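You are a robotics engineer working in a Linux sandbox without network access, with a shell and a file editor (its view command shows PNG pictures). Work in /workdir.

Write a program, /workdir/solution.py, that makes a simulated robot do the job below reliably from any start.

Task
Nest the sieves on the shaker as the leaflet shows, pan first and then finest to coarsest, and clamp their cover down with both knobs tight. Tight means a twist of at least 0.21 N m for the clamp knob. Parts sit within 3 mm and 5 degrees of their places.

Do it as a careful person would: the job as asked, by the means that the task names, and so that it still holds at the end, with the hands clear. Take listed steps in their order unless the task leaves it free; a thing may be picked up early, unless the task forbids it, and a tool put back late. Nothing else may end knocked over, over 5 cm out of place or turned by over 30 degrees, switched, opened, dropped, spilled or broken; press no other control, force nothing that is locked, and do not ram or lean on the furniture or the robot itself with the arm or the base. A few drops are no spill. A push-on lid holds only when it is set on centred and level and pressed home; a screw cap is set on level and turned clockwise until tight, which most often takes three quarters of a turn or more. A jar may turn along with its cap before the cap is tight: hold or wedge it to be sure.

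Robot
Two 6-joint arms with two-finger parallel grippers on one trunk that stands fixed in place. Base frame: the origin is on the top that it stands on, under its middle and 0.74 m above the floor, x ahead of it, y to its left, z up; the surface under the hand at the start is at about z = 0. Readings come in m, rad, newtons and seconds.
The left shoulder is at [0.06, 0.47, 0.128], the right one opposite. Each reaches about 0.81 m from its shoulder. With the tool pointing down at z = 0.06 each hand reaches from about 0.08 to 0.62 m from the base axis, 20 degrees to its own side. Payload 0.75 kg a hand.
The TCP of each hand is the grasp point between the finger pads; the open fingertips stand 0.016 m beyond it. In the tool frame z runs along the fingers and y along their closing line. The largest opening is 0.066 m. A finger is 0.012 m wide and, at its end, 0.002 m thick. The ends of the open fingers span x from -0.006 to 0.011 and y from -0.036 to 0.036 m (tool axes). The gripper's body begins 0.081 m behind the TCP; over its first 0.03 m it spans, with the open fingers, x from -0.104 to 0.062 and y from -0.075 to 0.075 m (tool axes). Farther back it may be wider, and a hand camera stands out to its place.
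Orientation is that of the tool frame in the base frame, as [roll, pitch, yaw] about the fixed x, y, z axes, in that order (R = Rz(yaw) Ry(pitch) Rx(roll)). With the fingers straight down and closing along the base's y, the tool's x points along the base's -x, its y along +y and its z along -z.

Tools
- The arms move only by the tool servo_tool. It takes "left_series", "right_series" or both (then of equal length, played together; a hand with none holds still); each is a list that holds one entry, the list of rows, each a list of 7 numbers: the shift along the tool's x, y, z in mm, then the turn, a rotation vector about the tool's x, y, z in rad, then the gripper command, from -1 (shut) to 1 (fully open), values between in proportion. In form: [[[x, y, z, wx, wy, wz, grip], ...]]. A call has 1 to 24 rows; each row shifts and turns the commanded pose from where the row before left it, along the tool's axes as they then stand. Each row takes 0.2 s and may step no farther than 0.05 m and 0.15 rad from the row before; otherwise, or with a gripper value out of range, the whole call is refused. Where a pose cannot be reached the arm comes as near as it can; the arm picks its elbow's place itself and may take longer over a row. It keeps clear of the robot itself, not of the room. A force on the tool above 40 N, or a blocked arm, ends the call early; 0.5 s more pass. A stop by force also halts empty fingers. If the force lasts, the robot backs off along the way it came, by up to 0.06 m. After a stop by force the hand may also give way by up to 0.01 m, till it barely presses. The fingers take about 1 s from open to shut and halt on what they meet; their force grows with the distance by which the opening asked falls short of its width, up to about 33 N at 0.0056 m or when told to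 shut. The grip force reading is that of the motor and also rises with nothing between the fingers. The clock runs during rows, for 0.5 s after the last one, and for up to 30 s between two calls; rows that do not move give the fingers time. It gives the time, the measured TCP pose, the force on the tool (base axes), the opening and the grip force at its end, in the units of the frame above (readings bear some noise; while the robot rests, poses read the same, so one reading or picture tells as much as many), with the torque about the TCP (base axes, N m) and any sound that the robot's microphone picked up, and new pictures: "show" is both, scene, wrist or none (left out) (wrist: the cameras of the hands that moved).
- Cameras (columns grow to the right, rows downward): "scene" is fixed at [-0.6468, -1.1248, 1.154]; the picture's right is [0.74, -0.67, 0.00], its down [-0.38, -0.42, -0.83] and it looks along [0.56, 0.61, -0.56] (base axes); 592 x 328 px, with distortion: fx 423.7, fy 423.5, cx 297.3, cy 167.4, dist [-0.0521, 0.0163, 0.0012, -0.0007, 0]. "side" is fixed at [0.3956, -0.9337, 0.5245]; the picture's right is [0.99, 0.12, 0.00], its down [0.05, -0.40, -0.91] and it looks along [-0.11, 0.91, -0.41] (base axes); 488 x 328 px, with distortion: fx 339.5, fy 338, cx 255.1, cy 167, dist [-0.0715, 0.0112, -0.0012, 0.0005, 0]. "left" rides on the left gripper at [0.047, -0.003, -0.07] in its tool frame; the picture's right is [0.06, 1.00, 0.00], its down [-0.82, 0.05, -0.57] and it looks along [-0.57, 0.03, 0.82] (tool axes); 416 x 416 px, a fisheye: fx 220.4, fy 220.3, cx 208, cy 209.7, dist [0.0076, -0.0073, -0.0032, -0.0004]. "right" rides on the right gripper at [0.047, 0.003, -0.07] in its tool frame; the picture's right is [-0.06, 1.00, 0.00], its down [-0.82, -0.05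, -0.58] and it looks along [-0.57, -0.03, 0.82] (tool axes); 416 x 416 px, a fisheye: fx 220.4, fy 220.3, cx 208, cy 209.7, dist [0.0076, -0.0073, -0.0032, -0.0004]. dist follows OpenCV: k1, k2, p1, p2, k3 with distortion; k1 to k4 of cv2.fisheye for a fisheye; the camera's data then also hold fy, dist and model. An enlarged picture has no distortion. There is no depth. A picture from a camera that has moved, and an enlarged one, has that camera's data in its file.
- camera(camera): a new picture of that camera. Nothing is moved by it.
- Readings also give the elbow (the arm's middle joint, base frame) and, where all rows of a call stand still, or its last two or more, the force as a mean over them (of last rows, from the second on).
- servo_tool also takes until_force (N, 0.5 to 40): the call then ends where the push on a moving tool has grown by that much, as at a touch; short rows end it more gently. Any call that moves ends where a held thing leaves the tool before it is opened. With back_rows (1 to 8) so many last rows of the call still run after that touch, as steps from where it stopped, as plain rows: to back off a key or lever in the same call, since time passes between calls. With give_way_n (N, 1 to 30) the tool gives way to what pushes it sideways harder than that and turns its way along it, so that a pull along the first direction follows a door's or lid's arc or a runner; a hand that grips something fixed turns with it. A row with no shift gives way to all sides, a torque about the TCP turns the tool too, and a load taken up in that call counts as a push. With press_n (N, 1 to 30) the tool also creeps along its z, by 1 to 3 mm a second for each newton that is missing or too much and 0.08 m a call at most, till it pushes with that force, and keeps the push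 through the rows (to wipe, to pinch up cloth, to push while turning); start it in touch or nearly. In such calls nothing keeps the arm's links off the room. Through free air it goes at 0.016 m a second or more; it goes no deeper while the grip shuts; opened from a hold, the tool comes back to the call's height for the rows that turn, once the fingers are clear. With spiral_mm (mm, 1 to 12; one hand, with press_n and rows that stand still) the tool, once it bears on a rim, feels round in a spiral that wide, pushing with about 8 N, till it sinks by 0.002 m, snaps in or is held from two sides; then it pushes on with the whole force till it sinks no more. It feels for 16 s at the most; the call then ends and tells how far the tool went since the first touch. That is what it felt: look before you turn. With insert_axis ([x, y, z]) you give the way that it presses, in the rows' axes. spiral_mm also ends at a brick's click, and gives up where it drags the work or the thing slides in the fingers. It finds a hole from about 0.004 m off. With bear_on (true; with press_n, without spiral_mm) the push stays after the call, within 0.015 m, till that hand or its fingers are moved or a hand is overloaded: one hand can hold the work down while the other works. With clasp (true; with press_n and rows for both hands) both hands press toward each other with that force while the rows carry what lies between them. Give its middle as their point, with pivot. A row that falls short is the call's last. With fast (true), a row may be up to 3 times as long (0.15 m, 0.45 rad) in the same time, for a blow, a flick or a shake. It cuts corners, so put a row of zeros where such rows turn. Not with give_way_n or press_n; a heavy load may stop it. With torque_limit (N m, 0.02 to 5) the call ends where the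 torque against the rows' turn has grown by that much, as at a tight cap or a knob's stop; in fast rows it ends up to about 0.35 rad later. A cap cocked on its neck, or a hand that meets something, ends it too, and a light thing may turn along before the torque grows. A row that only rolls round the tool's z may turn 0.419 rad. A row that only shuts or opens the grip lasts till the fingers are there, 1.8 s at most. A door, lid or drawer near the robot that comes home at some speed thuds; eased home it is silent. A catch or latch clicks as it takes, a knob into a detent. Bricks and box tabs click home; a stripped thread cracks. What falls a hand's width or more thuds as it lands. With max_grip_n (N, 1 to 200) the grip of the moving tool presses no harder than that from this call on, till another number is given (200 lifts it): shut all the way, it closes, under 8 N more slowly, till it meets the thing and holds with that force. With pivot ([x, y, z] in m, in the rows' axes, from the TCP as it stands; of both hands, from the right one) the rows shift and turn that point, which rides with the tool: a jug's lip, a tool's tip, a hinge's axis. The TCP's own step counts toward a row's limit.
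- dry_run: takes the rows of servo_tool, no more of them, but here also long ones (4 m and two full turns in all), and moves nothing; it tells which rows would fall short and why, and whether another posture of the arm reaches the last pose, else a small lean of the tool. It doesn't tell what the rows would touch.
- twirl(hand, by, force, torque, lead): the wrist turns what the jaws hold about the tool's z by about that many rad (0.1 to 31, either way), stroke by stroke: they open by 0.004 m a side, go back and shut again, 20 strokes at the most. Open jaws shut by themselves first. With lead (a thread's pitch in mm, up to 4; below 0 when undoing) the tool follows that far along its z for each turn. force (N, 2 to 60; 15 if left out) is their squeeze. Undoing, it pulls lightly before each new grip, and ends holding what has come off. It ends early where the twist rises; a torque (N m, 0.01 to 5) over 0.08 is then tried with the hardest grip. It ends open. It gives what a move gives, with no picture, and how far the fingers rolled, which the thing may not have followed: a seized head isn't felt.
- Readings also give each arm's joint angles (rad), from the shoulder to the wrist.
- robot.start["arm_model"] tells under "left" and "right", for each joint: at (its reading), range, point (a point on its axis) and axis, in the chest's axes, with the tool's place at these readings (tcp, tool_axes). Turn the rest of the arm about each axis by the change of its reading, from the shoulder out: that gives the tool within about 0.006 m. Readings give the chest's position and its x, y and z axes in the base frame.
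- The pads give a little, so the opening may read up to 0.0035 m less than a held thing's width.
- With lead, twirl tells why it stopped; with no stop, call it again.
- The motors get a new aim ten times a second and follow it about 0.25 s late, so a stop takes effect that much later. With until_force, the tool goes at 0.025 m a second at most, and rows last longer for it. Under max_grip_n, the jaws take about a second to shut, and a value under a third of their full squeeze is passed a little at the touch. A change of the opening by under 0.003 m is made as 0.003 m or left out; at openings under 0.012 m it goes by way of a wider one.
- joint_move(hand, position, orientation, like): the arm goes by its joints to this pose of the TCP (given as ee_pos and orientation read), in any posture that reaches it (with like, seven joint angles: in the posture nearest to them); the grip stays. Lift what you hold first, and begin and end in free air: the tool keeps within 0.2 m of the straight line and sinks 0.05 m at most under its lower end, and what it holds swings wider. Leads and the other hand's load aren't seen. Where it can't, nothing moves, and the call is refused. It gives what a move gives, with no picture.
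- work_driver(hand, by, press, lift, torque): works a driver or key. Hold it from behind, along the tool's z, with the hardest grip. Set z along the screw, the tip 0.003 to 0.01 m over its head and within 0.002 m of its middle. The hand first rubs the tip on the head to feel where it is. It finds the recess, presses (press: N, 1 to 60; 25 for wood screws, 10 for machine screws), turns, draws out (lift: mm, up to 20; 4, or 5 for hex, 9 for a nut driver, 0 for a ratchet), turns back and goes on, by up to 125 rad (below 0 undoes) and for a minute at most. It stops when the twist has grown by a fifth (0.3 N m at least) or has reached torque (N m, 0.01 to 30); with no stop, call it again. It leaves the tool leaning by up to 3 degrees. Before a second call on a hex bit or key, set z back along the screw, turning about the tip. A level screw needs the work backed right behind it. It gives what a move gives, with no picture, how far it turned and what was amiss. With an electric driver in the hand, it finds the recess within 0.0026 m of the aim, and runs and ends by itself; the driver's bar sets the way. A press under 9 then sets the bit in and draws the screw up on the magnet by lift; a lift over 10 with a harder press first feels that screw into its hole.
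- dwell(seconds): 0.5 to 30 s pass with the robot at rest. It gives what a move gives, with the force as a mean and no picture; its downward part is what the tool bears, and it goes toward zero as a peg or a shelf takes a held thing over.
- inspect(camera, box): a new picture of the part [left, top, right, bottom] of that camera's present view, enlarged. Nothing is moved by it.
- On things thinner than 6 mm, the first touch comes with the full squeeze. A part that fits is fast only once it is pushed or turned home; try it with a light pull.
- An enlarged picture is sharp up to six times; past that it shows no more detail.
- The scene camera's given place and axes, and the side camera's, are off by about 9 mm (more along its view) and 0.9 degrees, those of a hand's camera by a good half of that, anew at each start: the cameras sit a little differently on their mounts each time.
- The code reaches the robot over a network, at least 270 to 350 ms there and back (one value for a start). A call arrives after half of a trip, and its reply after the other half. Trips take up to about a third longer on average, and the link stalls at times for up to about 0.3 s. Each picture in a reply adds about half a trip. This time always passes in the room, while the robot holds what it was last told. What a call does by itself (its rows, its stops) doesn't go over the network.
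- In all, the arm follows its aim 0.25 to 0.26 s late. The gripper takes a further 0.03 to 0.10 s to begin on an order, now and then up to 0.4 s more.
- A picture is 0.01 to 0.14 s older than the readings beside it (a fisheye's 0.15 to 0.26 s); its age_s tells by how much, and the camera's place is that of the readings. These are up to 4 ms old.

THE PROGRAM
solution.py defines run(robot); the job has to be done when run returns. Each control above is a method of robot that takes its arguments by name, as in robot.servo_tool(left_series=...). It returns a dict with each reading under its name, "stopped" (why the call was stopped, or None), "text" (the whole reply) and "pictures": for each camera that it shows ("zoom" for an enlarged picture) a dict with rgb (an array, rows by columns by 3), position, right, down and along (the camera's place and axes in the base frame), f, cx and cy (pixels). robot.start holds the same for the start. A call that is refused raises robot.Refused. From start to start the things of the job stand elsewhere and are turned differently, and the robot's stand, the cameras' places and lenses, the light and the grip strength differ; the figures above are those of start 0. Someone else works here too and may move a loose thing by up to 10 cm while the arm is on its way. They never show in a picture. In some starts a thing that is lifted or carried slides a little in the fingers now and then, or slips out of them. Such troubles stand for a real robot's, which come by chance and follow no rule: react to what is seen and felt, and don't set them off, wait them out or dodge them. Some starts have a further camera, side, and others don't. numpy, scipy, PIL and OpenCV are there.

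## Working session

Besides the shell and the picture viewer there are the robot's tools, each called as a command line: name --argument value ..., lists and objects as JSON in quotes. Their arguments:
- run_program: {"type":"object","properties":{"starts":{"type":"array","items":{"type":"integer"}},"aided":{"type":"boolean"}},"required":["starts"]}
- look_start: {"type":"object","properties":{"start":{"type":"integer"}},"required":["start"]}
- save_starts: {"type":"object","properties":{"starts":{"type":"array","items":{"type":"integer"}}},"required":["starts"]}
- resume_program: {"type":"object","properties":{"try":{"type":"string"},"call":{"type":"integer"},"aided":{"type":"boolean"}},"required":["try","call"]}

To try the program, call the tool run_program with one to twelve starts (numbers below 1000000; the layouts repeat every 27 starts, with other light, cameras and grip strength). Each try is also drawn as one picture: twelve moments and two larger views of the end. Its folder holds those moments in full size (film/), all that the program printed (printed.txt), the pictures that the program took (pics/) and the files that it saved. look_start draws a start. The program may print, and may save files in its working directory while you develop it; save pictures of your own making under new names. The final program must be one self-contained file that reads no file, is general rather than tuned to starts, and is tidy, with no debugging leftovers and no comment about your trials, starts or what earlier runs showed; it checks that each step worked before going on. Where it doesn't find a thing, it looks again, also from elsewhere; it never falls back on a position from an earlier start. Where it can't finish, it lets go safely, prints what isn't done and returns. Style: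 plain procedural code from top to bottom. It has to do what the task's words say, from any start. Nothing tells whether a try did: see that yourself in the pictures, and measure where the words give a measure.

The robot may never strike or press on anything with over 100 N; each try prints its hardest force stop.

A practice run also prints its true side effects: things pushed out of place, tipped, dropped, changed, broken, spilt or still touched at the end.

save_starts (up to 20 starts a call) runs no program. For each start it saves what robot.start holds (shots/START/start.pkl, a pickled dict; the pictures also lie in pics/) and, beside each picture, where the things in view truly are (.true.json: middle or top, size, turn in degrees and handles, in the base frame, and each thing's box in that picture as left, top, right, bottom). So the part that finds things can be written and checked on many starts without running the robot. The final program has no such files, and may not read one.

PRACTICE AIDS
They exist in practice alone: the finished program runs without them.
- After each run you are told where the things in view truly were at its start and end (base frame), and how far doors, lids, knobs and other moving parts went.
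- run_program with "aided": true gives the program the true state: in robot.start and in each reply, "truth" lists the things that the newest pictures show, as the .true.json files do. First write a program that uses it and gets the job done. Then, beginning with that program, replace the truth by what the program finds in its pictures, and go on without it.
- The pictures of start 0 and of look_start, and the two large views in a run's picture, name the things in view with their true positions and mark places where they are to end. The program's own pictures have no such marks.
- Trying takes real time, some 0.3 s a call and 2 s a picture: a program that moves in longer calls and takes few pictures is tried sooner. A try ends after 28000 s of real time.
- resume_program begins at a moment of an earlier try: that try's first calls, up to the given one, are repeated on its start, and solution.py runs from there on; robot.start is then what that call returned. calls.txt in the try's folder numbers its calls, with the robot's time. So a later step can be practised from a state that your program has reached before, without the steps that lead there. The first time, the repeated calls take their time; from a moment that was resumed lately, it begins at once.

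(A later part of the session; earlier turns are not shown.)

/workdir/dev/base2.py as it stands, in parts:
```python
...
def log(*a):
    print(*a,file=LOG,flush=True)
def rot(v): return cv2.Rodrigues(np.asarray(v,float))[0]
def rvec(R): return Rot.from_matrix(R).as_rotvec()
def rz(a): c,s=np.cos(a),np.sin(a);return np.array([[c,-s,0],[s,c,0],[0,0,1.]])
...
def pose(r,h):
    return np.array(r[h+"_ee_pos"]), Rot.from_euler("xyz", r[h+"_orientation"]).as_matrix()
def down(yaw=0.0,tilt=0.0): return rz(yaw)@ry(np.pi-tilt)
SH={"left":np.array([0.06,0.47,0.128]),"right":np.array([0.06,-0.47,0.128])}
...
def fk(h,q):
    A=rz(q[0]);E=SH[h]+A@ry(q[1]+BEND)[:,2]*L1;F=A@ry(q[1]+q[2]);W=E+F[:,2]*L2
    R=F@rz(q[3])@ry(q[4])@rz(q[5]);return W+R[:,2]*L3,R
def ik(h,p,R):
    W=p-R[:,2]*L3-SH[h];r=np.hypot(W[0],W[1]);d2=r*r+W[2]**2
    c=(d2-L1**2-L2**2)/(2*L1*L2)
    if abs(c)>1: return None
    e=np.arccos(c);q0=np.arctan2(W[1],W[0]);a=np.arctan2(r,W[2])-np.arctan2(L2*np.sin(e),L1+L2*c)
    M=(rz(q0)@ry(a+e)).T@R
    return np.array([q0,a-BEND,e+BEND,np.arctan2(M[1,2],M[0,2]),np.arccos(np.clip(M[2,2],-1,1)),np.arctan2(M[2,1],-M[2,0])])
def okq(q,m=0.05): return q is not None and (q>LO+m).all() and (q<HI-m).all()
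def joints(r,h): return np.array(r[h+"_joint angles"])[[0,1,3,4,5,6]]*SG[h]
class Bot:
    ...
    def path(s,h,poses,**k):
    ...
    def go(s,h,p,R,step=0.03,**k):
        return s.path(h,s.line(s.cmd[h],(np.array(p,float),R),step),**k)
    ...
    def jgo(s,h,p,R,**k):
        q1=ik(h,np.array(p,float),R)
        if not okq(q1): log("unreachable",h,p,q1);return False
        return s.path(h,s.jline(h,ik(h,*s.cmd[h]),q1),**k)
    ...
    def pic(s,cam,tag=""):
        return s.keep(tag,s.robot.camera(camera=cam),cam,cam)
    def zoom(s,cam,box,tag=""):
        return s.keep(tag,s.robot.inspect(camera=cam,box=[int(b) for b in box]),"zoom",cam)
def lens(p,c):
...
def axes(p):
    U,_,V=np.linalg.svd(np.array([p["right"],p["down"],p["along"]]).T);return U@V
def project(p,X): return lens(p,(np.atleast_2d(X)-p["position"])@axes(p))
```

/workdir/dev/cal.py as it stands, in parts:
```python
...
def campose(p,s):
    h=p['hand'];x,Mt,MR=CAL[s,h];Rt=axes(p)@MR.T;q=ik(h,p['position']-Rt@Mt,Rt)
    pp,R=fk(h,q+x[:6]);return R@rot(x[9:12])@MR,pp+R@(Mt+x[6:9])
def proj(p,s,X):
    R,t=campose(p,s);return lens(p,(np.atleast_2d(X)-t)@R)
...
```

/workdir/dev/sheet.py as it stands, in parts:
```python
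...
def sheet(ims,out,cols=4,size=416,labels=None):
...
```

View /workdir/v/a.png

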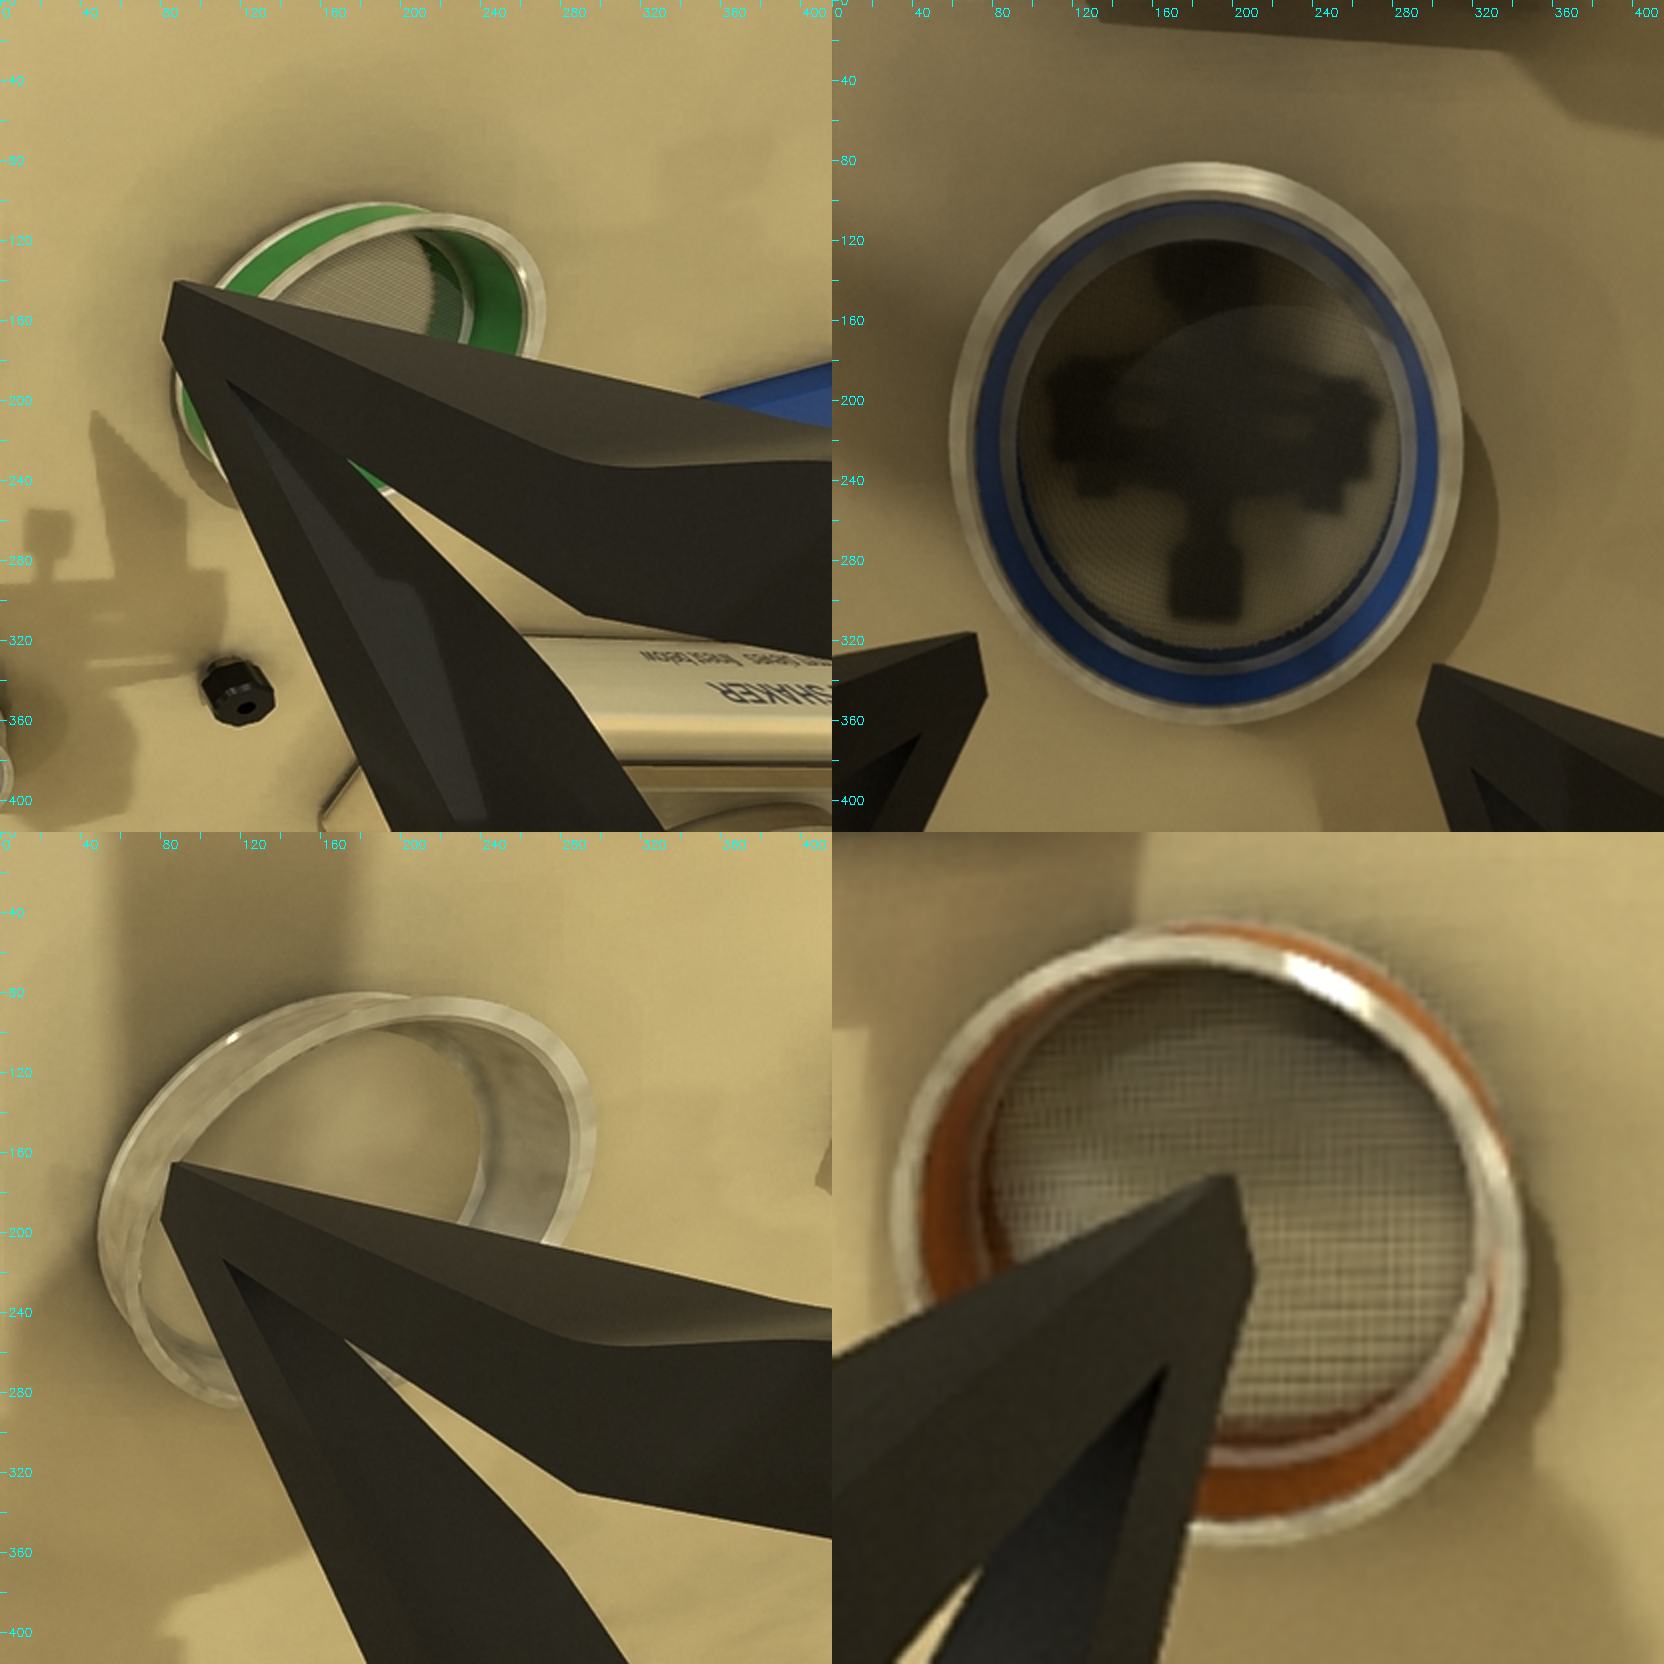

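```bash
cd /workdir; cat > dev/t13.py <<'E'
exec(open('dev/cal.py').read())
rec=pickle.load(open('runs/007_start0/rec.pkl','rb'))[:46]
sel=[]
for i,p in enumerate(rec):
    u=proj(p,0,[0.43,0.04,0.1])[0];R,t=campose(p,0)
    if 60<u[0]<356 and 40<u[1]<200: sel.append(i);print(i,u,t)
ims=[]
for i in sel[:12]:
    u=proj(rec[i],0,[0.43,0.04,0.1])[0].astype(int);x0=np.clip(u[0]-100,0,216);y0=np.clip(u[1]-90,0,216)
    ims.append(rec[i]['rgb'][y0:y0+200,x0:x0+200])
sheet(ims,'v/a.png',3,554,sel)
E
python3 dev/t13.py
```

```text
4 [ 95.5114 166.6658] [ 0.2676 -0.2713  0.3406]
27 [128.3577 188.761 ] [0.1318 0.218  0.3292]
28 [128.5482 188.5227] [0.1317 0.218  0.3295]
43 [ 78.22   199.0896] [0.2304 0.2345 0.2956]
```

View /workdir/v/a.png

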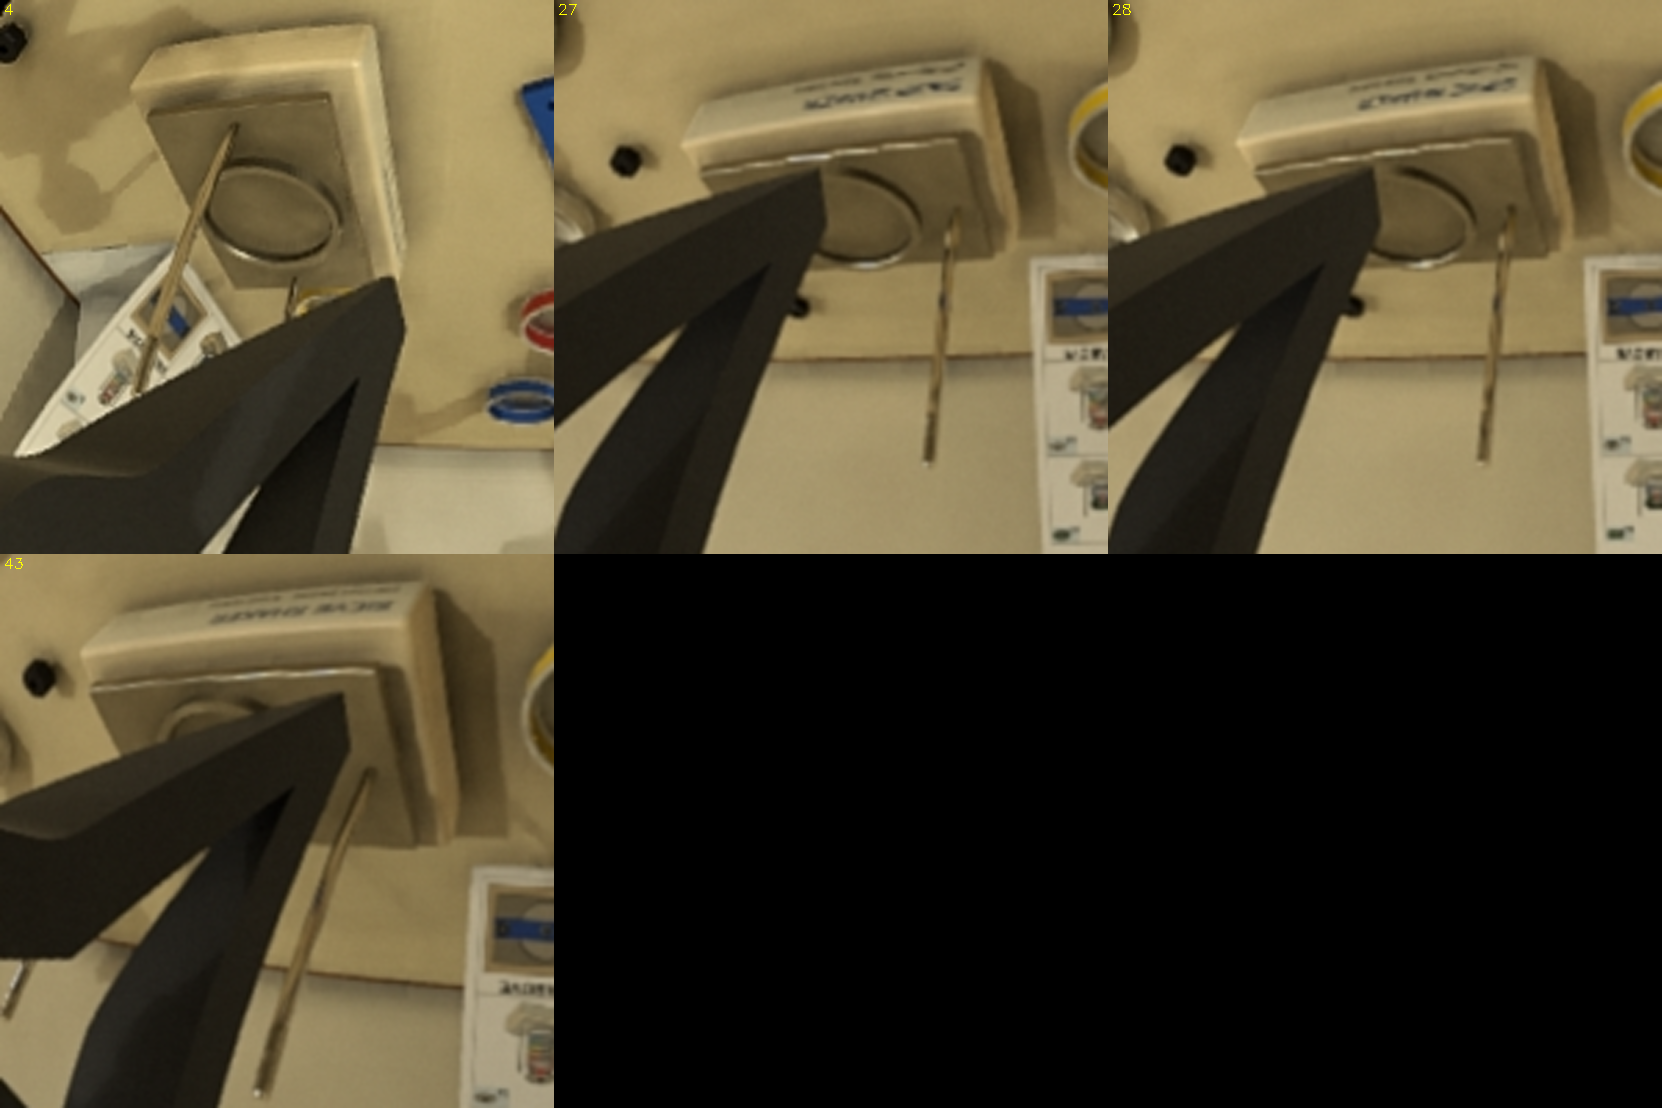

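```bash
cd /workdir; cat > dev/e9.py <<'E'
def run(robot):
    B=Bot(robot);rng=np.random.default_rng(5);fr=[]
    tr=[t for t in robot.start["truth"]];C=[np.array(t["centre"]) for t in tr[:10]]
    shk=np.array([0.43,0.035,0.12])
    for h,sg in(("right",1),("left",-1)):
        home=B.cmd[h];qs=[];q=ik(h,*home)
        while len(qs)<16:
            k=len(qs);want=k%2==0
            az=sg*rng.uniform(-0.1,1.15);r=rng.uniform(0.25,0.62);p=SH[h]+[r*np.cos(az),r*np.sin(az),0];p[2]=rng.uniform(0.1,0.36)
            R=down(az+rng.uniform(-1.0,1.0),rng.uniform(-0.2,0.7))@rz(rng.normal()*0.25)@rot([rng.normal()*0.1,0,0]);q1=ik(h,p,R)
            if not okq(q1,0.12) or q1[2]<0.75 or q1[1]<-0.5 or abs(q1[3])>1.6 or q1[4]<0.5: continue
            ok=True
            for t in np.linspace(0,1,12):
                pp,RR=fk(h,q+(q1-q)*t)
                for L in([0,0,0.02],[0.06,0,-0.08],[-0.1,0,-0.08],[0,0.07,-0.08],[0,-0.07,-0.08]):
                    X=pp+RR@L
                    if X[2]<0.075 or (X[0]>0.29 and abs(X[1]-0.035)<0.21 and X[2]<0.31) or (X[0]>0.47 and X[1]>0.12) or X[1]*sg>0.02 or abs(X[1])>0.6 or X[0]<0.12: ok=False
            if not ok: continue
            P=robot.start["pictures"][h];p0,R0=home;cp=p+R@R0.T@(P["position"]-p0);cR=R@R0.T@axes(P)
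            U=lens(P,(np.array(C+[shk,shk-[0,0,0.07]])-cp)@cR);vis=(np.hypot(*(U-208).T)<195)&((U[:,1]<165)|(abs(U[:,0]-219)<60))
            if vis[:10].sum()<3 or (want and not vis[10:].all()): continue
            qs.append(q1);q=q1
        if h=="right": B.jgo("left",np.array([0.3,0.47,0.33]),down(0,0))
        for k,q in enumerate(qs):
            if not B.jgo(h,*fk(h,q)): log("fail",k)
            B.r=robot.dwell(seconds=0.5)
            p=B.pic(h,"s");U=project(p,np.array(C+[shk]));d=np.linalg.norm(np.array(C+[shk])-p["position"],axis=1)
            vis=[i for i in range(10) if np.hypot(*(U[i]-208))<170 and (U[i,1]<160 or abs(U[i,0]-219)<50)]
            vis=sorted(vis,key=lambda i:d[i]*rng.uniform(0.7,1.3))[:1]+([10] if k%2==0 else [])
            for i in vis:
                w=(220*(0.15 if i==10 else 0.1 if i==7 else 0.06 if i<7 else 0.025)/d[i]+15);c=np.clip(U[i],w,415-w)
                try: B.zoom(h,[c[0]-w,c[1]-w,c[0]+w,c[1]+w],"z%d"%i)
                except Exception as e: log(e)
        B.jgo(h,*home)
        for p,R in((np.array([0.3,-0.35*sg,0.12]),down(0.3*sg,0.4)),(np.array([0.42,-0.03*sg,0.32]),down(0.9*sg,0.6))):
            q0=ik(h,p,R);B.jgo(h,*home);B.jgo(h,p,R);q=q0.copy();db=np.array([.004,.008,.009,.01,.01,.01])
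            for k in range(30):
                q=q0+rng.normal(size=6)*db*1.5 if k%3==0 else q+rng.normal(size=6)*db*0.5
                B.path(h,[fk(h,q)]);fr.append((h,q.copy(),ik(h,*pose(B.r,h)),joints(B.r,h),np.array(B.r[h+"_force"]),np.array(B.r[h+"_wrist_torque"]),B.r["clock"]))
                if k%10==9:
                    B.r=robot.dwell(seconds=2);fr.append((h,q.copy(),ik(h,*pose(B.r,h)),joints(B.r,h),np.array(B.r[h+"_force"]),np.array(B.r[h+"_wrist_torque"]),B.r["clock"]))
        B.jgo(h,*home)
        if h=="right": B.jgo(h,np.array([0.3,-0.47,0.33]),down(0,0))
    pickle.dump(fr,open("fr.pkl","wb"))
E
cat dev/base2.py dev/e9.py > solution.py; python3 - <<'E'
import pickle,json
s=pickle.load(open('/workdir/runs/007_start0/rec.pkl','rb'))
print(s[0]['truth'][:2], s[0]['truth'][7:])
E
```

```text
[{'name': 'catch pan', 'centre': [0.436, -0.324, 0.015], 'size': [0.102, 0.102, 0.03], 'yaw': 111.0, 'tilt': 0, 'foot_top_z': [0.0, 0.03]}, {'name': 'nesting sieve', 'centre': [0.24, 0.456, 0.015], 'size': [0.102, 0.102, 0.03], 'yaw': 79.0, 'tilt': 0, 'foot_top_z': [0.0, 0.03]}] [{'name': 'clamp bar', 'centre': [0.21, 0.064, 0.006], 'size': [0.192, 0.036, 0.012], 'yaw': 113.0, 'tilt': 0, 'foot_top_z': [0.0, 0.012]}, {'name': 'clamp knob', 'centre': [0.635, -0.11, 0.011], 'size': [0.03, 0.03, 0.021], 'yaw': -145.0, 'tilt': 0, 'foot_top_z': [0.0, 0.021]}, {'name': 'clamp knob', 'centre': [0.39, -0.17, 0.011], 'size': [0.03, 0.03, 0.021], 'yaw': 71.0, 'tilt': 0, 'foot_top_z': [0.0, 0.021]}]
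```

run_program --starts '[0]' --aided true

```text
start 0: the program ran to its end; ended at 346 s after 290 calls; force stops 0; side effects: none; picture: runs/009_start0/film.png
truly, at the start (base frame, m): catch pan middle [0.436, -0.324, 0.015], turned 111.0 degrees; nesting sieve middle [0.24, 0.456, 0.015], turned 79.0 degrees; nesting sieve middle [0.224, -0.197, 0.015], turned 163.0 degrees; nesting sieve middle [0.428, 0.247, 0.015], turned -105.0 degrees; nesting sieve middle [0.233, -0.393, 0.015], turned 3.0 degrees; nesting sieve middle [0.201, 0.254, 0.015], turned -22.0 degrees; nest cover middle [0.467, 0.433, 0.015], turned -65.0 degrees; clamp bar middle [0.21, 0.064, 0.006], turned 113.0 degrees; clamp knob middle [0.635, -0.11, 0.011], turned -145.0 degrees; clamp knob middle [0.39, -0.17, 0.011], turned 71.0 degrees
truly, at the end (base frame, m): catch pan middle [0.436, -0.324, 0.015], turned 111.0 degrees; nesting sieve middle [0.24, 0.456, 0.015], turned 79.0 degrees; nesting sieve middle [0.224, -0.197, 0.015], turned 163.0 degrees; nesting sieve middle [0.428, 0.247, 0.015], turned -105.0 degrees; nesting sieve middle [0.233, -0.393, 0.015], turned 3.0 degrees; nesting sieve middle [0.201, 0.254, 0.015], turned -22.0 degrees; nest cover middle [0.467, 0.433, 0.015], turned -65.0 degrees; clamp bar middle [0.21, 0.064, 0.006], turned 113.0 degrees; clamp knob middle [0.635, -0.11, 0.011], turned -145.0 degrees; clamp knob middle [0.39, -0.17, 0.011], turned 71.0 degrees
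```

```bash
cd /workdir; cat runs/009_start0/log.txt; python3 - <<'E'
import pickle,numpy as np
np.set_printoptions(precision=1,suppress=True,linewidth=220)
fr=pickle.load(open('runs/009_start0/fr.pkl','rb'))
for blk in (0,1):
  prev=None
  for h,qc,qm,qj,F,T,c in fr[blk*33:blk*33+33]:
    if prev is not None: print(h[0],'err',(qc-qm)*1e3,'moved',(qm-prev)*1e3,F)
    prev=qm
  print()
E
```

```text
r err [ 5.4 -5.6 -2.2  0.7  8.2  8.6] moved [ 1.3 -2.5 -0.1  4.9 -2.   6.5] [3.8 2.3 0.6]
r err [ 6.8 -9.5 -5.9  4.7 10.8  3.6] moved [-0.8 -2.4 -0.3  3.5  1.5  7.5] [ 4.   0.5 -2.2]
r err [ -3.    2.1   3.8   1.9   7.1 -11.1] moved [  1.7  -0.1   5.4 -42.9   8.5 -27.7] [-0.1 -0.2  2.4]
r err [-1.3  3.6  2.3  5.1  7.6 -3.7] moved [-2.1  0.3 -0.   0.   1.7 -5.6] [ 0.8 -0.8  3.4]
r err [ 1.6 -2.5 -5.5 -7.4  9.2  6.6] moved [-0.3  0.3  0.6 15.5  3.2 -0.2] [-0.2  1.8 -1.9]
r err [ 1.9  0.7 -9.  -7.1  3.7 10.5] moved [ -1.8  17.3  -4.3  18.2   2.8 -20.9] [-5.4 -2.6 -1.6]
r err [  4.5  -2.   -7.3 -15.9   6.9  16. ] moved [-4.4  2.3 -0.4 -6.  -2.9 -4.3] [-2.4  0.1 -0.4]
r err [ 4.4 -0.5 -4.5 -8.7 10.5 11.9] moved [ -0.2  -0.5  -0.8 -12.2  -1.6   2.8] [2.7 1.1 1.4]
r err [-4.2 -8.9  6.6  3.3  1.2 -4. ] moved [  0.6   0.3  17.5 -25.4 -28.    7. ] [2.6 1.1 3.2]
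r err [-4.1 -8.6  1.7  2.9  6.2 -2.3] moved [-0.1 -0.2  4.9  0.4 -4.9 -1.7] [3.8 4.4 1.9]
r err [ -0.8  -9.2   1.    0.5   1.1 -11.4] moved [ 0.7 -0.4  0.4 -1.5  0.3 -1. ] [ 0.   1.2 -1.1]
r err [ 1.7 -6.7 -7.  -0.7  2.2 -0.5] moved [ -2.2  -1.4  -0.8  -4.   -4.8 -11. ] [-1.6 -2.  -2.7]
r err [ 3.4  3.4  1.1 -1.9  8.1  4.6] moved [ 1.2  0.9 -0.6 48.3 47.5 12.5] [-0.2  0.7  0.3]
r err [ 0.2  1.1  2.3  2.4 -0.8 -8.3] moved [ 2.   6.9  0.1 -4.2 -1.   3.5] [-0.9 -0.8  2.3]
r err [ 5.1 -0.1  2.  -3.6 -4.   1.3] moved [-3.4  2.6 -1.1  3.9 -5.5 -7.7] [-1.5 -1.9  1.1]
r err [ 6.8  0.4 -5.8 -5.  -3.3 13. ] moved [  2.7  -0.3  -9.9 -15.7 -18.6  31.6] [-3.2 -3.4 -2.6]
r err [ 7.5 -2.4 -3.4 -4.4 -0.8 -0.1] moved [ 2.7  0.3 -1.1 -0.1 -5.4  0.7] [-1.7 -3.3 -1.1]
r err [ 3.6  1.2 -6.4 -3.8 -5.1  6.7] moved [  3.2  -1.2  -3.5  -4.8 -12.   -0.4] [-2.4 -1.7 -1.4]
r err [-2.4 -3.7 -5.5 -8.   7.9  3.1] moved [  0.1 -14.2   0.    1.5  21.5 -13.3] [ 1.9  2.3 -3.5]
r err [-2.8 -2.9 -4.4  5.7 -0.2 -8.9] moved [-0.1 -1.  -0.6 -6.   0.8 13.3] [ 0.1 -1.5 -1.3]
r err [-3.1 -3.2 -3.4  6.2  0.1 -9.5] moved [ 0.3  0.3 -1.  -0.5 -0.2  0.6] [-0.7 -0.8 -1.3]
r err [ -3.5  -6.1 -10.1   0.1   2.8  -0.8] moved [ -0.9  -1.7  -4.    9.2  -7.7 -12.5] [-0.9  1.9 -3.3]
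r err [ 2.4 -1.7  2.5 -1.1  3.1  8. ] moved [ -4.3 -13.3   1.4  -1.4  25.   13.4] [ 5.3  2.8 -0.4]
r err [ 1.   2.9  0.8 -4.5  1.1 13.1] moved [-0.4 -0.9  1.2  4.   0.9 -1.3] [3.5 2.  1.5]
r err [-0.3  4.1  1.2 -7.5  6.8  9.2] moved [-1.1 -0.3  4.9  1.5  4.4  0.2] [2.9 2.2 1.7]
r err [  0.1   6.6 -10.8  -6.3  -3.2  -2.6] moved [  2.3   0.1  -1.5 -15.8 -19.2  -4.3] [-3.  -1.9 -0.8]
r err [-2.2  9.1 -3.8 -6.6  5.4 -2.2] moved [ 0.6  0.9 -0.2 -7.5 -4.4  0.5] [-0.8  0.6  1.4]
r err [-1.2  6.6  1.8  3.5  3.5 -5.9] moved [-0.5 12.4 -0.2 -8.4  2.7 -7.2] [ 0.4 -1.5  1.4]
r err [ 2.5 -4.3  0.4  6.   4.3 -1.7] moved [ 0.9 -5.5  0.1 21.8 16.9 37.1] [ 4.3  2.  -0.5]
r err [ 3.3  4.2 -1.3 -2.   2.7 -4.3] moved [ 1.1 -3.3  0.6 10.3  5.5 -4.6] [-1.5 -1.  -1. ]
r err [ 3.9  0.3 -6.3  1.9  1.9 -4.5] moved [ 3.5  1.  -0.7  4.3 11.3 -3.3] [-2.1 -2.2 -3.7]
r err [ 3.3  0.2 -4.8  2.   0.5 -5.1] moved [ 0.6  0.1 -1.5 -0.2  1.5  0.6] [-1.7 -1.6 -2.4]

r err [-1.7 -1.5  7.7  8.2 -9.6  0.9] moved [ 0.1  4.5 -2.7 -4.1 -4.8 -2.3] [-3.2 -3.   0.3]
r err [ -0.5 -13.3  19.3   8.6 -20.3   2. ] moved [ -0.3   7.4 -11.8   8.4  13.4  -0.8] [ -9.4 -12.   -8.2]
r err [  1.2 -31.7  17.9   4.4 -12.1   5.7] moved [ 0.1 -8.7  7.   2.   2.7 -0.4] [12.1 12.8  8.3]
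r err [  2.4 -25.2   7.8   6.5  -4.9   2.8] moved [  0.4  -9.6   7.  -12.4 -11.2  11. ] [11.6 12.9  8.4]
r err [  0.9 -31.3  16.9   7.6 -18.4  -0.2] moved [  1.4   2.7 -11.7  -1.7  13.    1.2] [-1.2 -3.1 -6.7]
r err [ -4.9 -23.4  13.8   5.1  -9.9  -2.5] moved [ -0.6  -2.6  17.1  24.6 -14.8 -11.8] [ 8.4 10.6  7.3]
r err [ -8.2 -25.5  11.9   5.   -7.4  -5.3] moved [ 0.3 -0.3  0.2  0.9 -3.9 -1.6] [10.1 12.8  8.3]
r err [ -7.  -32.7  15.8   6.5 -16.9  -7.7] moved [ -0.6   2.5 -11.8 -11.7  13.2  -6.4] [-1.8 -1.2 -4.8]
r err [  1.6 -24.   14.9   6.7 -15.   -5.2] moved [ 1.  -1.2  0.6 15.  -4.3 -5.9] [4.4 5.3 3.3]
r err [  1.  -22.   12.6   4.5 -12.8  -6.1] moved [ 0.6 -2.   2.3  2.2 -2.3  0.9] [4.  5.3 3.1]
r err [ -0.5 -26.5  14.3   7.3 -12.3   1.5] moved [ 0.3 -0.6  4.  -7.2  8.5 -5. ] [7.1 6.2 4.1]
r err [ -1.3 -24.8  18.7   7.9 -13.6  -2.9] moved [-0.1  0.   1.1 -7.5 -3.3 -0.9] [2.1 1.7 0.5]
r err [ -0.6 -25.   -0.1   7.1 -10.5   3.8] moved [-0.3  0.3 -2.9  3.9 -7.2 12.5] [-0.2 -1.1 -3.1]
r err [  0.  -24.5   6.2   9.8 -12.3  -0.4] moved [  1.7   0.1 -12.2   0.4   3.2   5.5] [ 1.6  0.8 -0.6]
r err [  2.9 -21.6   3.2   5.2  -5.3   1.8] moved [ 0.5  0.4 -1.3 -0.2 -0.1 -1.2] [4.9 5.3 2.8]
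r err [ -0.7 -30.3   3.1  14.9  -9.5 -10. ] moved [ 2.3 -1.2 -2.8  7.7 28.1 -2.4] [ 1.5  1.3 -4. ]
r err [ -2.9 -27.3  -0.8   8.6  -4.    1. ] moved [ 0.  -3.9  1.9  7.6  0.  -0.7] [ 2.6  2.2 -2.9]
r err [ -2.4 -29.2   2.2   9.2  -7.4   1.4] moved [ 0.2  0.5 -2.2 -0.1  1.7  0.2] [ 2.7  0.7 -2.4]
r err [ -6.4 -24.6   8.8  10.7  -9.7  -7.4] moved [  0.8 -13.9  16.  -12.2 -39.2   0.8] [10.1 12.6  8.6]
r err [ -7.5 -19.1  12.6   7.6 -12.4  -0.8] moved [ 0.3  1.8 -1.2  4.  -0.6 -8.2] [-3.2 -3.3 -4.8]
r err [ -7.1 -19.4  14.5   7.4 -14.   -0.4] moved [-0.4  0.3 -1.9  0.3  1.6 -0.4] [-2.8 -2.5 -3.5]
r err [ -4.4 -20.8  14.8  -1.1 -10.1   4.4] moved [-0.8 -1.1  3.5 -1.6 -2.5 -0.3] [7.5 9.5 6.9]
r err [ -4.  -11.6   7.9   4.8  -4.3  -6.1] moved [ 0.5 -0.3  6.5 -4.4 -4.2  1.5] [4.6 4.9 4.8]
r err [ -0.9 -16.1  21.9   5.7 -18.5   0.6] moved [ -0.6   6.5 -14.5   1.   16.8 -12.6] [-10.1 -11.5  -9.2]
r err [ -6.3 -20.6  15.4   1.8 -18.2   0.3] moved [-0.   0.7  0.1  1.4 -5.9 -3.6] [-3.4 -3.  -3.2]
r err [ -2.9 -14.1   3.7  11.3  -2.7   0.6] moved [ 0.  -3.5  4.7 29.  -4.5  2.3] [2.1 3.5 2.7]
r err [ -0.6 -23.1  20.   16.8 -18.9   0.2] moved [  0.5   4.9 -23.3   1.4  18.4   3.9] [-5.3 -8.  -7.4]
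r err [  0.1 -16.7  11.8   9.4  -6.1   2.2] moved [  0.7  -2.4   6.5   7.5 -17.9  -0.7] [5.2 7.2 6. ]
r err [ -4.8 -21.8  25.3   5.6 -14.    7.1] moved [-0.3 -1.   4.9 16.5  0.9  9.1] [4.9 6.3 4.8]
r err [ -1.6 -16.6   9.5   6.3  -6.6   3.8] moved [-1.1 -0.5 12.7  5.9 -3.5  3.3] [6.7 7.8 6.4]
r err [ -2.3 -15.8  11.    6.5  -6.3   2.9] moved [ 0.3  0.7  3.4  4.9 11.9 -0.2] [-3.7 -4.2 -4.7]
r err [ -2.6 -16.8  14.2   8.8 -13.5   1.7] moved [ 0.3  1.  -3.3 -2.3  7.2  1.2] [-2.3 -2.7 -2.1]
```

```bash
cd /workdir; python3 - <<'E'
exec(open('dev/base2.py').read())
np.set_printoptions(precision=2,suppress=True,linewidth=220)
fr=pickle.load(open('runs/009_start0/fr.pkl','rb'))
def jac(h,q):
    p,R=fk(h,q);J=[]
    for k in range(6):
        p1,R1=fk(h,q+np.eye(6)[k]*1e-6);J.append(np.r_[p1-p,rvec(R1@R.T)]/1e-6)
    return np.array(J).T
for blk in range(4):
    D=fr[blk*33:blk*33+33];h=D[0][0]
    E=np.array([d[1]-d[2] for d in D]);Ej=np.array([d[1]-d[3] for d in D]);Tq=np.array([-jac(h,d[2]).T@np.r_[d[4],d[5]] for d in D])
    print(h,D[0][2],'corr',np.array([np.corrcoef(E[:,i],Tq[:,i])[0,1] for i in range(6)]),np.array([np.corrcoef(Ej[:,i],Tq[:,i])[0,1] for i in range(6)]),'slope',np.array([np.polyfit(Ej[:,i],Tq[:,i],1)[0] for i in range(6)]))
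    print('   ik-joints mean',np.mean([d[2]-d[3] for d in D],0)*1e3,'std',np.std([d[2]-d[3] for d in D],0)*1e3)
    if blk==1:
        pm=None
        for d,t in zip(D,Tq):
            pc,Rc=fk(h,d[1]);p,R=fk(h,d[2]);print((d[1]-D[0][1])*1e3,(d[3]-D[0][1])*1e3,t,(pc-p)*1e3)
E
```

```text
right [ 0.53 -0.48  2.44 -0.11  0.77  0.32] corr [0.4  0.3  0.74 0.45 0.59 0.4 ] [0.39 0.35 0.76 0.49 0.6  0.34] slope [ 32.38  40.2  239.19  16.3   96.28   3.61]
   ik-joints mean [-0.16 -0.13  0.35 -0.28 -0.55  0.9 ] std [1.15 0.76 0.83 1.54 0.78 2.19]
right [ 0.88  0.45  0.8  -0.02  1.34  0.01] corr [ 0.51  0.13 -0.03  0.44  0.56  0.64] [0.53 0.07 0.04 0.48 0.5  0.69] slope [ 57.64  14.3   14.52  20.81 212.78  13.34]
   ik-joints mean [-0.06 -0.36  0.77  0.12 -0.98  0.75] std [0.53 1.11 1.61 1.04 1.33 0.89]
[0. 0. 0. 0. 0. 0.] [ 3.31  0.88 -1.1  -2.06 13.86 -7.1 ] [ 0.07 -1.27 -3.29 -0.03 -2.89  0.08] [2.59 0.7  1.55]
[ 1.32  3.01  5.51  3.38 -1.67 -7.97] [ 3.31  4.88 -1.1  -5.06  6.86 -9.1 ] [-0.18  0.74 -0.37 -0.03 -0.87 -0.08] [ 0.05  1.   -1.18]
[ 2.21 -1.46  5.26 12.17  1.04 -7.67] [  3.31  12.88 -17.1    1.94  23.86  -9.1 ] [ 0.39 -2.06 -4.21  0.14 -3.34 -0.08] [-1.21  0.7   2.29]
[  4.07 -28.57  10.92  10.01  11.97  -4.3 ] [ 3.31  4.88 -8.1   2.94 25.86 -9.1 ] [0.53 1.62 4.37 0.17 3.7  0.07] [-4.26 -2.69 12.42]
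[  5.58 -31.63   7.86  -0.3    8.     3.74] [ 3.31 -4.12 -3.1  -7.06 15.86 -0.1 ] [0.24 1.63 4.35 0.08 3.64 0.06] [-4.7  -1.59 11.82]
[  5.44 -35.05   5.27  -0.85   7.47   1.97] [  3.31  -4.12 -12.1   -7.06  25.86  -0.1 ] [ 0.51 -3.14 -2.68  0.13 -1.1   0.07] [-3.9  -1.6  13.25]
[ -0.93 -29.7   19.25  21.24   1.06 -12.19] [  3.31  -6.12   3.9   15.94  13.86 -10.1 ] [-0.04  1.7   3.68  0.01  2.9  -0.08] [-0.78 -3.81  9.08]
[ -3.86 -32.07  17.55  22.08  -0.31 -16.62] [  3.31  -6.12   3.9   16.94   8.86 -12.1 ] [-0.13  1.76  4.24 -0.07  3.43 -0.07] [ 0.23 -5.54 10.75]
[ -3.24 -36.82   9.71  11.94   3.43 -25.31] [  3.31  -4.12  -5.1    4.94  20.86 -19.1 ] [-0.3  -2.24 -1.87 -0.23 -0.71 -0.11] [-0.57 -4.94 14.32]
[  6.36 -29.29   9.37  27.14   0.96 -28.75] [  5.31  -6.12  -5.1   20.94  15.86 -24.1 ] [ 0.14  0.53  1.61  0.08  1.35 -0.08] [-3.49 -0.76  9.54]
[  6.36 -29.29   9.37  27.14   0.96 -28.75] [  5.31  -6.12  -3.1   21.94  13.86 -24.1 ] [-0.06  0.49  1.55 -0.01  1.32 -0.07] [-2.79 -1.16  9.04]
[  5.17 -34.44  15.02  22.67   9.94 -26.17] [  5.31  -8.12   0.9   15.94  22.86 -29.1 ] [0.84 0.61 2.15 0.33 1.88 0.05] [-3.18 -2.11 10.86]
[  4.27 -32.69  20.56  15.78   5.31 -31.42] [  5.31  -8.12   1.9    8.94  18.86 -29.1 ] [ 0.29 -0.02  0.54  0.04  0.66 -0.02] [-2.79 -2.13  8.3 ]
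[  4.67 -32.49  -1.13  18.84   1.26 -12.23] [  5.31  -8.12  -1.1   11.94  11.86 -17.1 ] [ 0.26 -1.78 -1.46  0.21 -0.67  0.11] [-2.59 -1.48 15.47]
[  6.9  -31.97  -7.03  21.98   2.7  -10.96] [  7.31  -8.12 -13.1   11.94  15.86 -12.1 ] [ 0.36 -0.76 -0.25  0.22  0.08  0.11] [-3.32 -1.02 12.93]
[ 10.36 -28.68 -11.41  17.15   9.6   -9.93] [  7.31  -8.12 -13.1   11.94  13.86 -12.1 ] [0.17 0.15 1.41 0.13 1.35 0.1 ] [-4.18 -0.86 11.7 ]
[  9.   -38.62 -14.34  34.62  33.47 -24.04] [  9.31  -8.12 -17.1   20.94  43.86 -15.1 ] [ 0.27 -2.46 -1.25  0.17  0.08 -0.02] [-4.62 -1.72 17.04]
[  6.87 -39.6  -16.27  35.86  38.96 -13.77] [ 10.31 -11.12 -19.1   25.94  44.86 -15.1 ] [ 0.25 -2.11 -0.76  0.08  0.41  0.09] [-2.81 -3.4  16.24]
[  7.5  -40.95 -15.49  36.41  37.31 -13.18] [ 10.31 -11.12 -19.1   25.94  44.86 -15.1 ] [ 0.84 -1.65 -0.66  0.28  0.24  0.08] [-3.09 -3.13 16.48]
[  4.25 -50.31   7.17  25.76  -4.13 -21.24] [ 10.31 -23.12  -6.1   15.94   8.86 -15.1 ] [-0.    1.79  4.28 -0.12  3.51 -0.13] [-1.08 -3.84 11.65]
[  3.47 -42.96   9.74  26.6   -7.46 -22.83] [ 10.31 -23.12  -5.1   18.94   8.86 -22.1 ] [-0.13 -1.76 -2.04 -0.06 -1.16 -0.09] [ 0.7  -3.6   7.34]
[  3.47 -42.96   9.74  26.6   -7.46 -22.83] [ 10.31 -23.12  -6.1   18.94   8.86 -24.1 ] [-0.25 -1.2  -1.49 -0.05 -0.89 -0.06] [ 0.6  -3.4   6.94]
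[  5.34 -45.37  13.54  16.51  -6.06 -18.36] [ 10.31 -23.12  -1.1   16.94   4.86 -22.1 ] [-0.23  1.51  3.29 -0.09  2.58  0.09] [ 0.1  -4.18  7.14]
[  6.18 -36.47  13.15  18.07  -4.43 -27.33] [ 10.31 -25.12   5.9   13.94  -0.14 -22.1 ] [ 0.23  1.4   2.22  0.    1.53 -0.02] [-0.18 -2.36  3.95]
[  8.73 -34.44  12.61  19.95  -1.85 -33.18] [ 10.31 -18.12  -8.1   13.94  15.86 -33.1 ] [-0.21 -2.33 -4.46 -0.07 -3.44 -0.08] [-1.3  -0.62  2.61]
[  3.26 -38.25   6.22  17.42  -7.49 -37.14] [ 10.31 -18.12  -8.1   13.94  11.86 -36.1 ] [-0.35 -1.2  -1.73 -0.11 -1.29 -0.05] [ 1.37 -3.45  7.74]
[  6.73 -35.26  -0.8   55.86   3.51 -34.49] [ 10.31 -18.12  -8.1   44.94   9.86 -35.1 ] [-0.28  0.65  1.17  0.02  0.82  0.05] [-1.96 -1.53  6.99]
[  9.43 -39.36  -7.74  62.85   5.65 -31.02] [ 10.31 -18.12 -26.1   46.94  23.86 -33.1 ] [ 0.42 -2.27 -3.3   0.32 -2.25  0.15] [-3.81 -0.11  7.56]
[ 10.9  -35.36  -9.42  62.97   0.6  -29.8 ] [ 10.31 -18.12 -22.1   55.94   6.86 -33.1 ] [-0.23  1.64  2.75 -0.01  2.01  0.06] [-3.3  -1.07  5.63]
[  5.7  -41.5    8.96  75.73  -6.41 -15.86] [ 10.31 -18.12 -19.1   69.94   8.86 -24.1 ] [-0.08  1.42  2.54  0.01  2.03  0.11] [-0.79 -3.64  4.08]
[  7.83 -36.75   5.9   82.34  -2.5  -15.83] [ 10.31 -20.12  -5.1   74.94   4.86 -21.1 ] [0.29 1.69 3.09 0.11 2.33 0.03] [-1.87 -1.85  6.52]
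[  7.41 -35.23  10.72  87.46   9.66 -16.87] [ 10.31 -20.12  -1.1   79.94  16.86 -21.1 ] [-0.22 -1.52 -2.06 -0.07 -1.29  0.01] [-1.57 -2.03  5.46]
[  7.41 -35.23  10.72  87.46   9.66 -16.87] [ 10.31 -20.12  -3.1   79.94  22.86 -21.1 ] [-0.14 -0.61 -1.11 -0.04 -0.88  0.03] [-1.27 -1.23  5.56]
left [-0.53 -0.46  2.45  0.17  0.76 -0.31] corr [0.37 0.25 0.89 0.61 0.23 0.12] [0.39 0.28 0.88 0.66 0.29 0.13] slope [ 33.51  38.7  206.79  27.54  48.71   1.59]
   ik-joints mean [ 0.1  -0.02  0.45  0.19 -1.34 -0.88] std [0.96 0.93 0.86 1.37 0.94 2.05]
left [-0.88  0.44  0.77  0.    1.33  0.02] corr [ 0.67  0.12  0.56  0.33 -0.04  0.86] [ 0.66  0.11  0.59  0.36 -0.06  0.84] slope [ 65.11  13.93 135.88  17.57 -21.64  17.96]
   ik-joints mean [ 0.09 -0.06  0.41  0.15 -1.01 -0.73] std [0.49 1.31 2.03 0.92 1.37 1.14]
```

```bash
cd /workdir; cat > dev/e10.py <<'E'
def run(robot):
    B=Bot(robot);h="right";fr=[]
    az=0.35;er=np.array([np.cos(az),np.sin(az),0]);el=np.array([-np.sin(az),np.cos(az),0]);ez=np.array([0,0,1.])
    p0=SH[h]+er*0.59;p0[2]=0.2;R=down(az,0.65);B.jgo(h,p0,R);q0=ik(h,p0,R);log(q0);A=np.array([er,el,ez])
    def show(tag):
        p,Rm=pose(B.r,h);c=B.cmd[h]
        log(tag,(A@(c[0]-p0)*1e3).round(1),(A@(p-p0)*1e3).round(1),(A@rvec(Rm@R.T)*1e3).round(0),((joints(B.r,h)-q0)*1e3).round(0),(A@B.r[h+"_force"]).round(1))
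    show("arr")
    for k in range(3): B.path(h,[B.cmd[h]]);show("zero")
    for nm,e,s,ns in(("z",ez,0.002,(10,16,8)),("r",er,0.001,(7,12,6)),("l",el,0.001,(6,10,5))):
        for sg,n in zip((1,-1,1),ns):
            for k in range(n): B.path(h,[(B.cmd[h][0]+e*s*sg,R)]);show(nm)
    rng=np.random.default_rng(0);db=np.array([.004,.016,.012,.01,.01,.01])
    for k in range(8):
        B.go(h,p0+rng.normal(size=3)*0.02,R)
        B.path(h,[fk(h,q0)]+[fk(h,q0+db*a*(-1)**i) for i,a in enumerate(np.linspace(1.6,0.2,8))]+[fk(h,q0)]);show("dither")
    for k in range(8):
        B.go(h,p0+rng.normal(size=3)*0.02,R)
        B.go(h,p0+[0,0,0.025],R);show("above");B.go(h,p0,R,step=0.005);show("down")
E
cat dev/base2.py dev/e10.py > solution.py
```

```text
(no output)
```

run_program --starts '[0]' --aided true

```text
start 0: the program crashed; ended at 107 s after 94 calls; force stops 0; side effects: none; picture: runs/010_start0/film.png
truly, at the start (base frame, m): catch pan middle [0.436, -0.324, 0.015], turned 111.0 degrees; nesting sieve middle [0.24, 0.456, 0.015], turned 79.0 degrees; nesting sieve middle [0.224, -0.197, 0.015], turned 163.0 degrees; nesting sieve middle [0.428, 0.247, 0.015], turned -105.0 degrees; nesting sieve middle [0.233, -0.393, 0.015], turned 3.0 degrees; nesting sieve middle [0.201, 0.254, 0.015], turned -22.0 degrees; nest cover middle [0.467, 0.433, 0.015], turned -65.0 degrees; clamp bar middle [0.21, 0.064, 0.006], turned 113.0 degrees; clamp knob middle [0.635, -0.11, 0.011], turned -145.0 degrees; clamp knob middle [0.39, -0.17, 0.011], turned 71.0 degrees
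truly, at the end (base frame, m): catch pan middle [0.436, -0.324, 0.015], turned 111.0 degrees; nesting sieve middle [0.24, 0.456, 0.015], turned 79.0 degrees; nesting sieve middle [0.224, -0.197, 0.015], turned 163.0 degrees; nesting sieve middle [0.428, 0.247, 0.015], turned -105.0 degrees; nesting sieve middle [0.233, -0.393, 0.015], turned 3.0 degrees; nesting sieve middle [0.201, 0.254, 0.015], turned -22.0 degrees; nest cover middle [0.467, 0.433, 0.015], turned -65.0 degrees; clamp bar middle [0.21, 0.064, 0.006], turned 113.0 degrees; clamp knob middle [0.635, -0.11, 0.011], turned -145.0 degrees; clamp knob middle [0.39, -0.17, 0.011], turned 71.0 degrees
Traceback (most recent call last):
  File "solution.py", line 95, in run
    B.path(h,[fk(h,q0)]+[fk(h,q0+db*a*(-1)**i) for i,a in enumerate(np.linspace(1.6,0.2,8))]+[fk(h,q0)]);show("dither")
    ~~~~~~^^^^^^^^^^^^^^^^^^^^^^^^^^^^^^^^^^^^^^^^^^^^^^^^^^^^^^^^^^^^^^^^^^^^^^^^^^^^^^^^^^^^^^^^^^^^^^
  File "solution.py", line 39, in path
    s.r=s.robot.servo_tool(**{h+"_series":[rows[i:i+24]]},**k)
        ~~~~~~~~~~~~~~~~~~^^^^^^^^^^^^^^^^^^^^^^^^^^^^^^^^^^^^
Refused: row 1 steps farther than a row can; nothing moved
```

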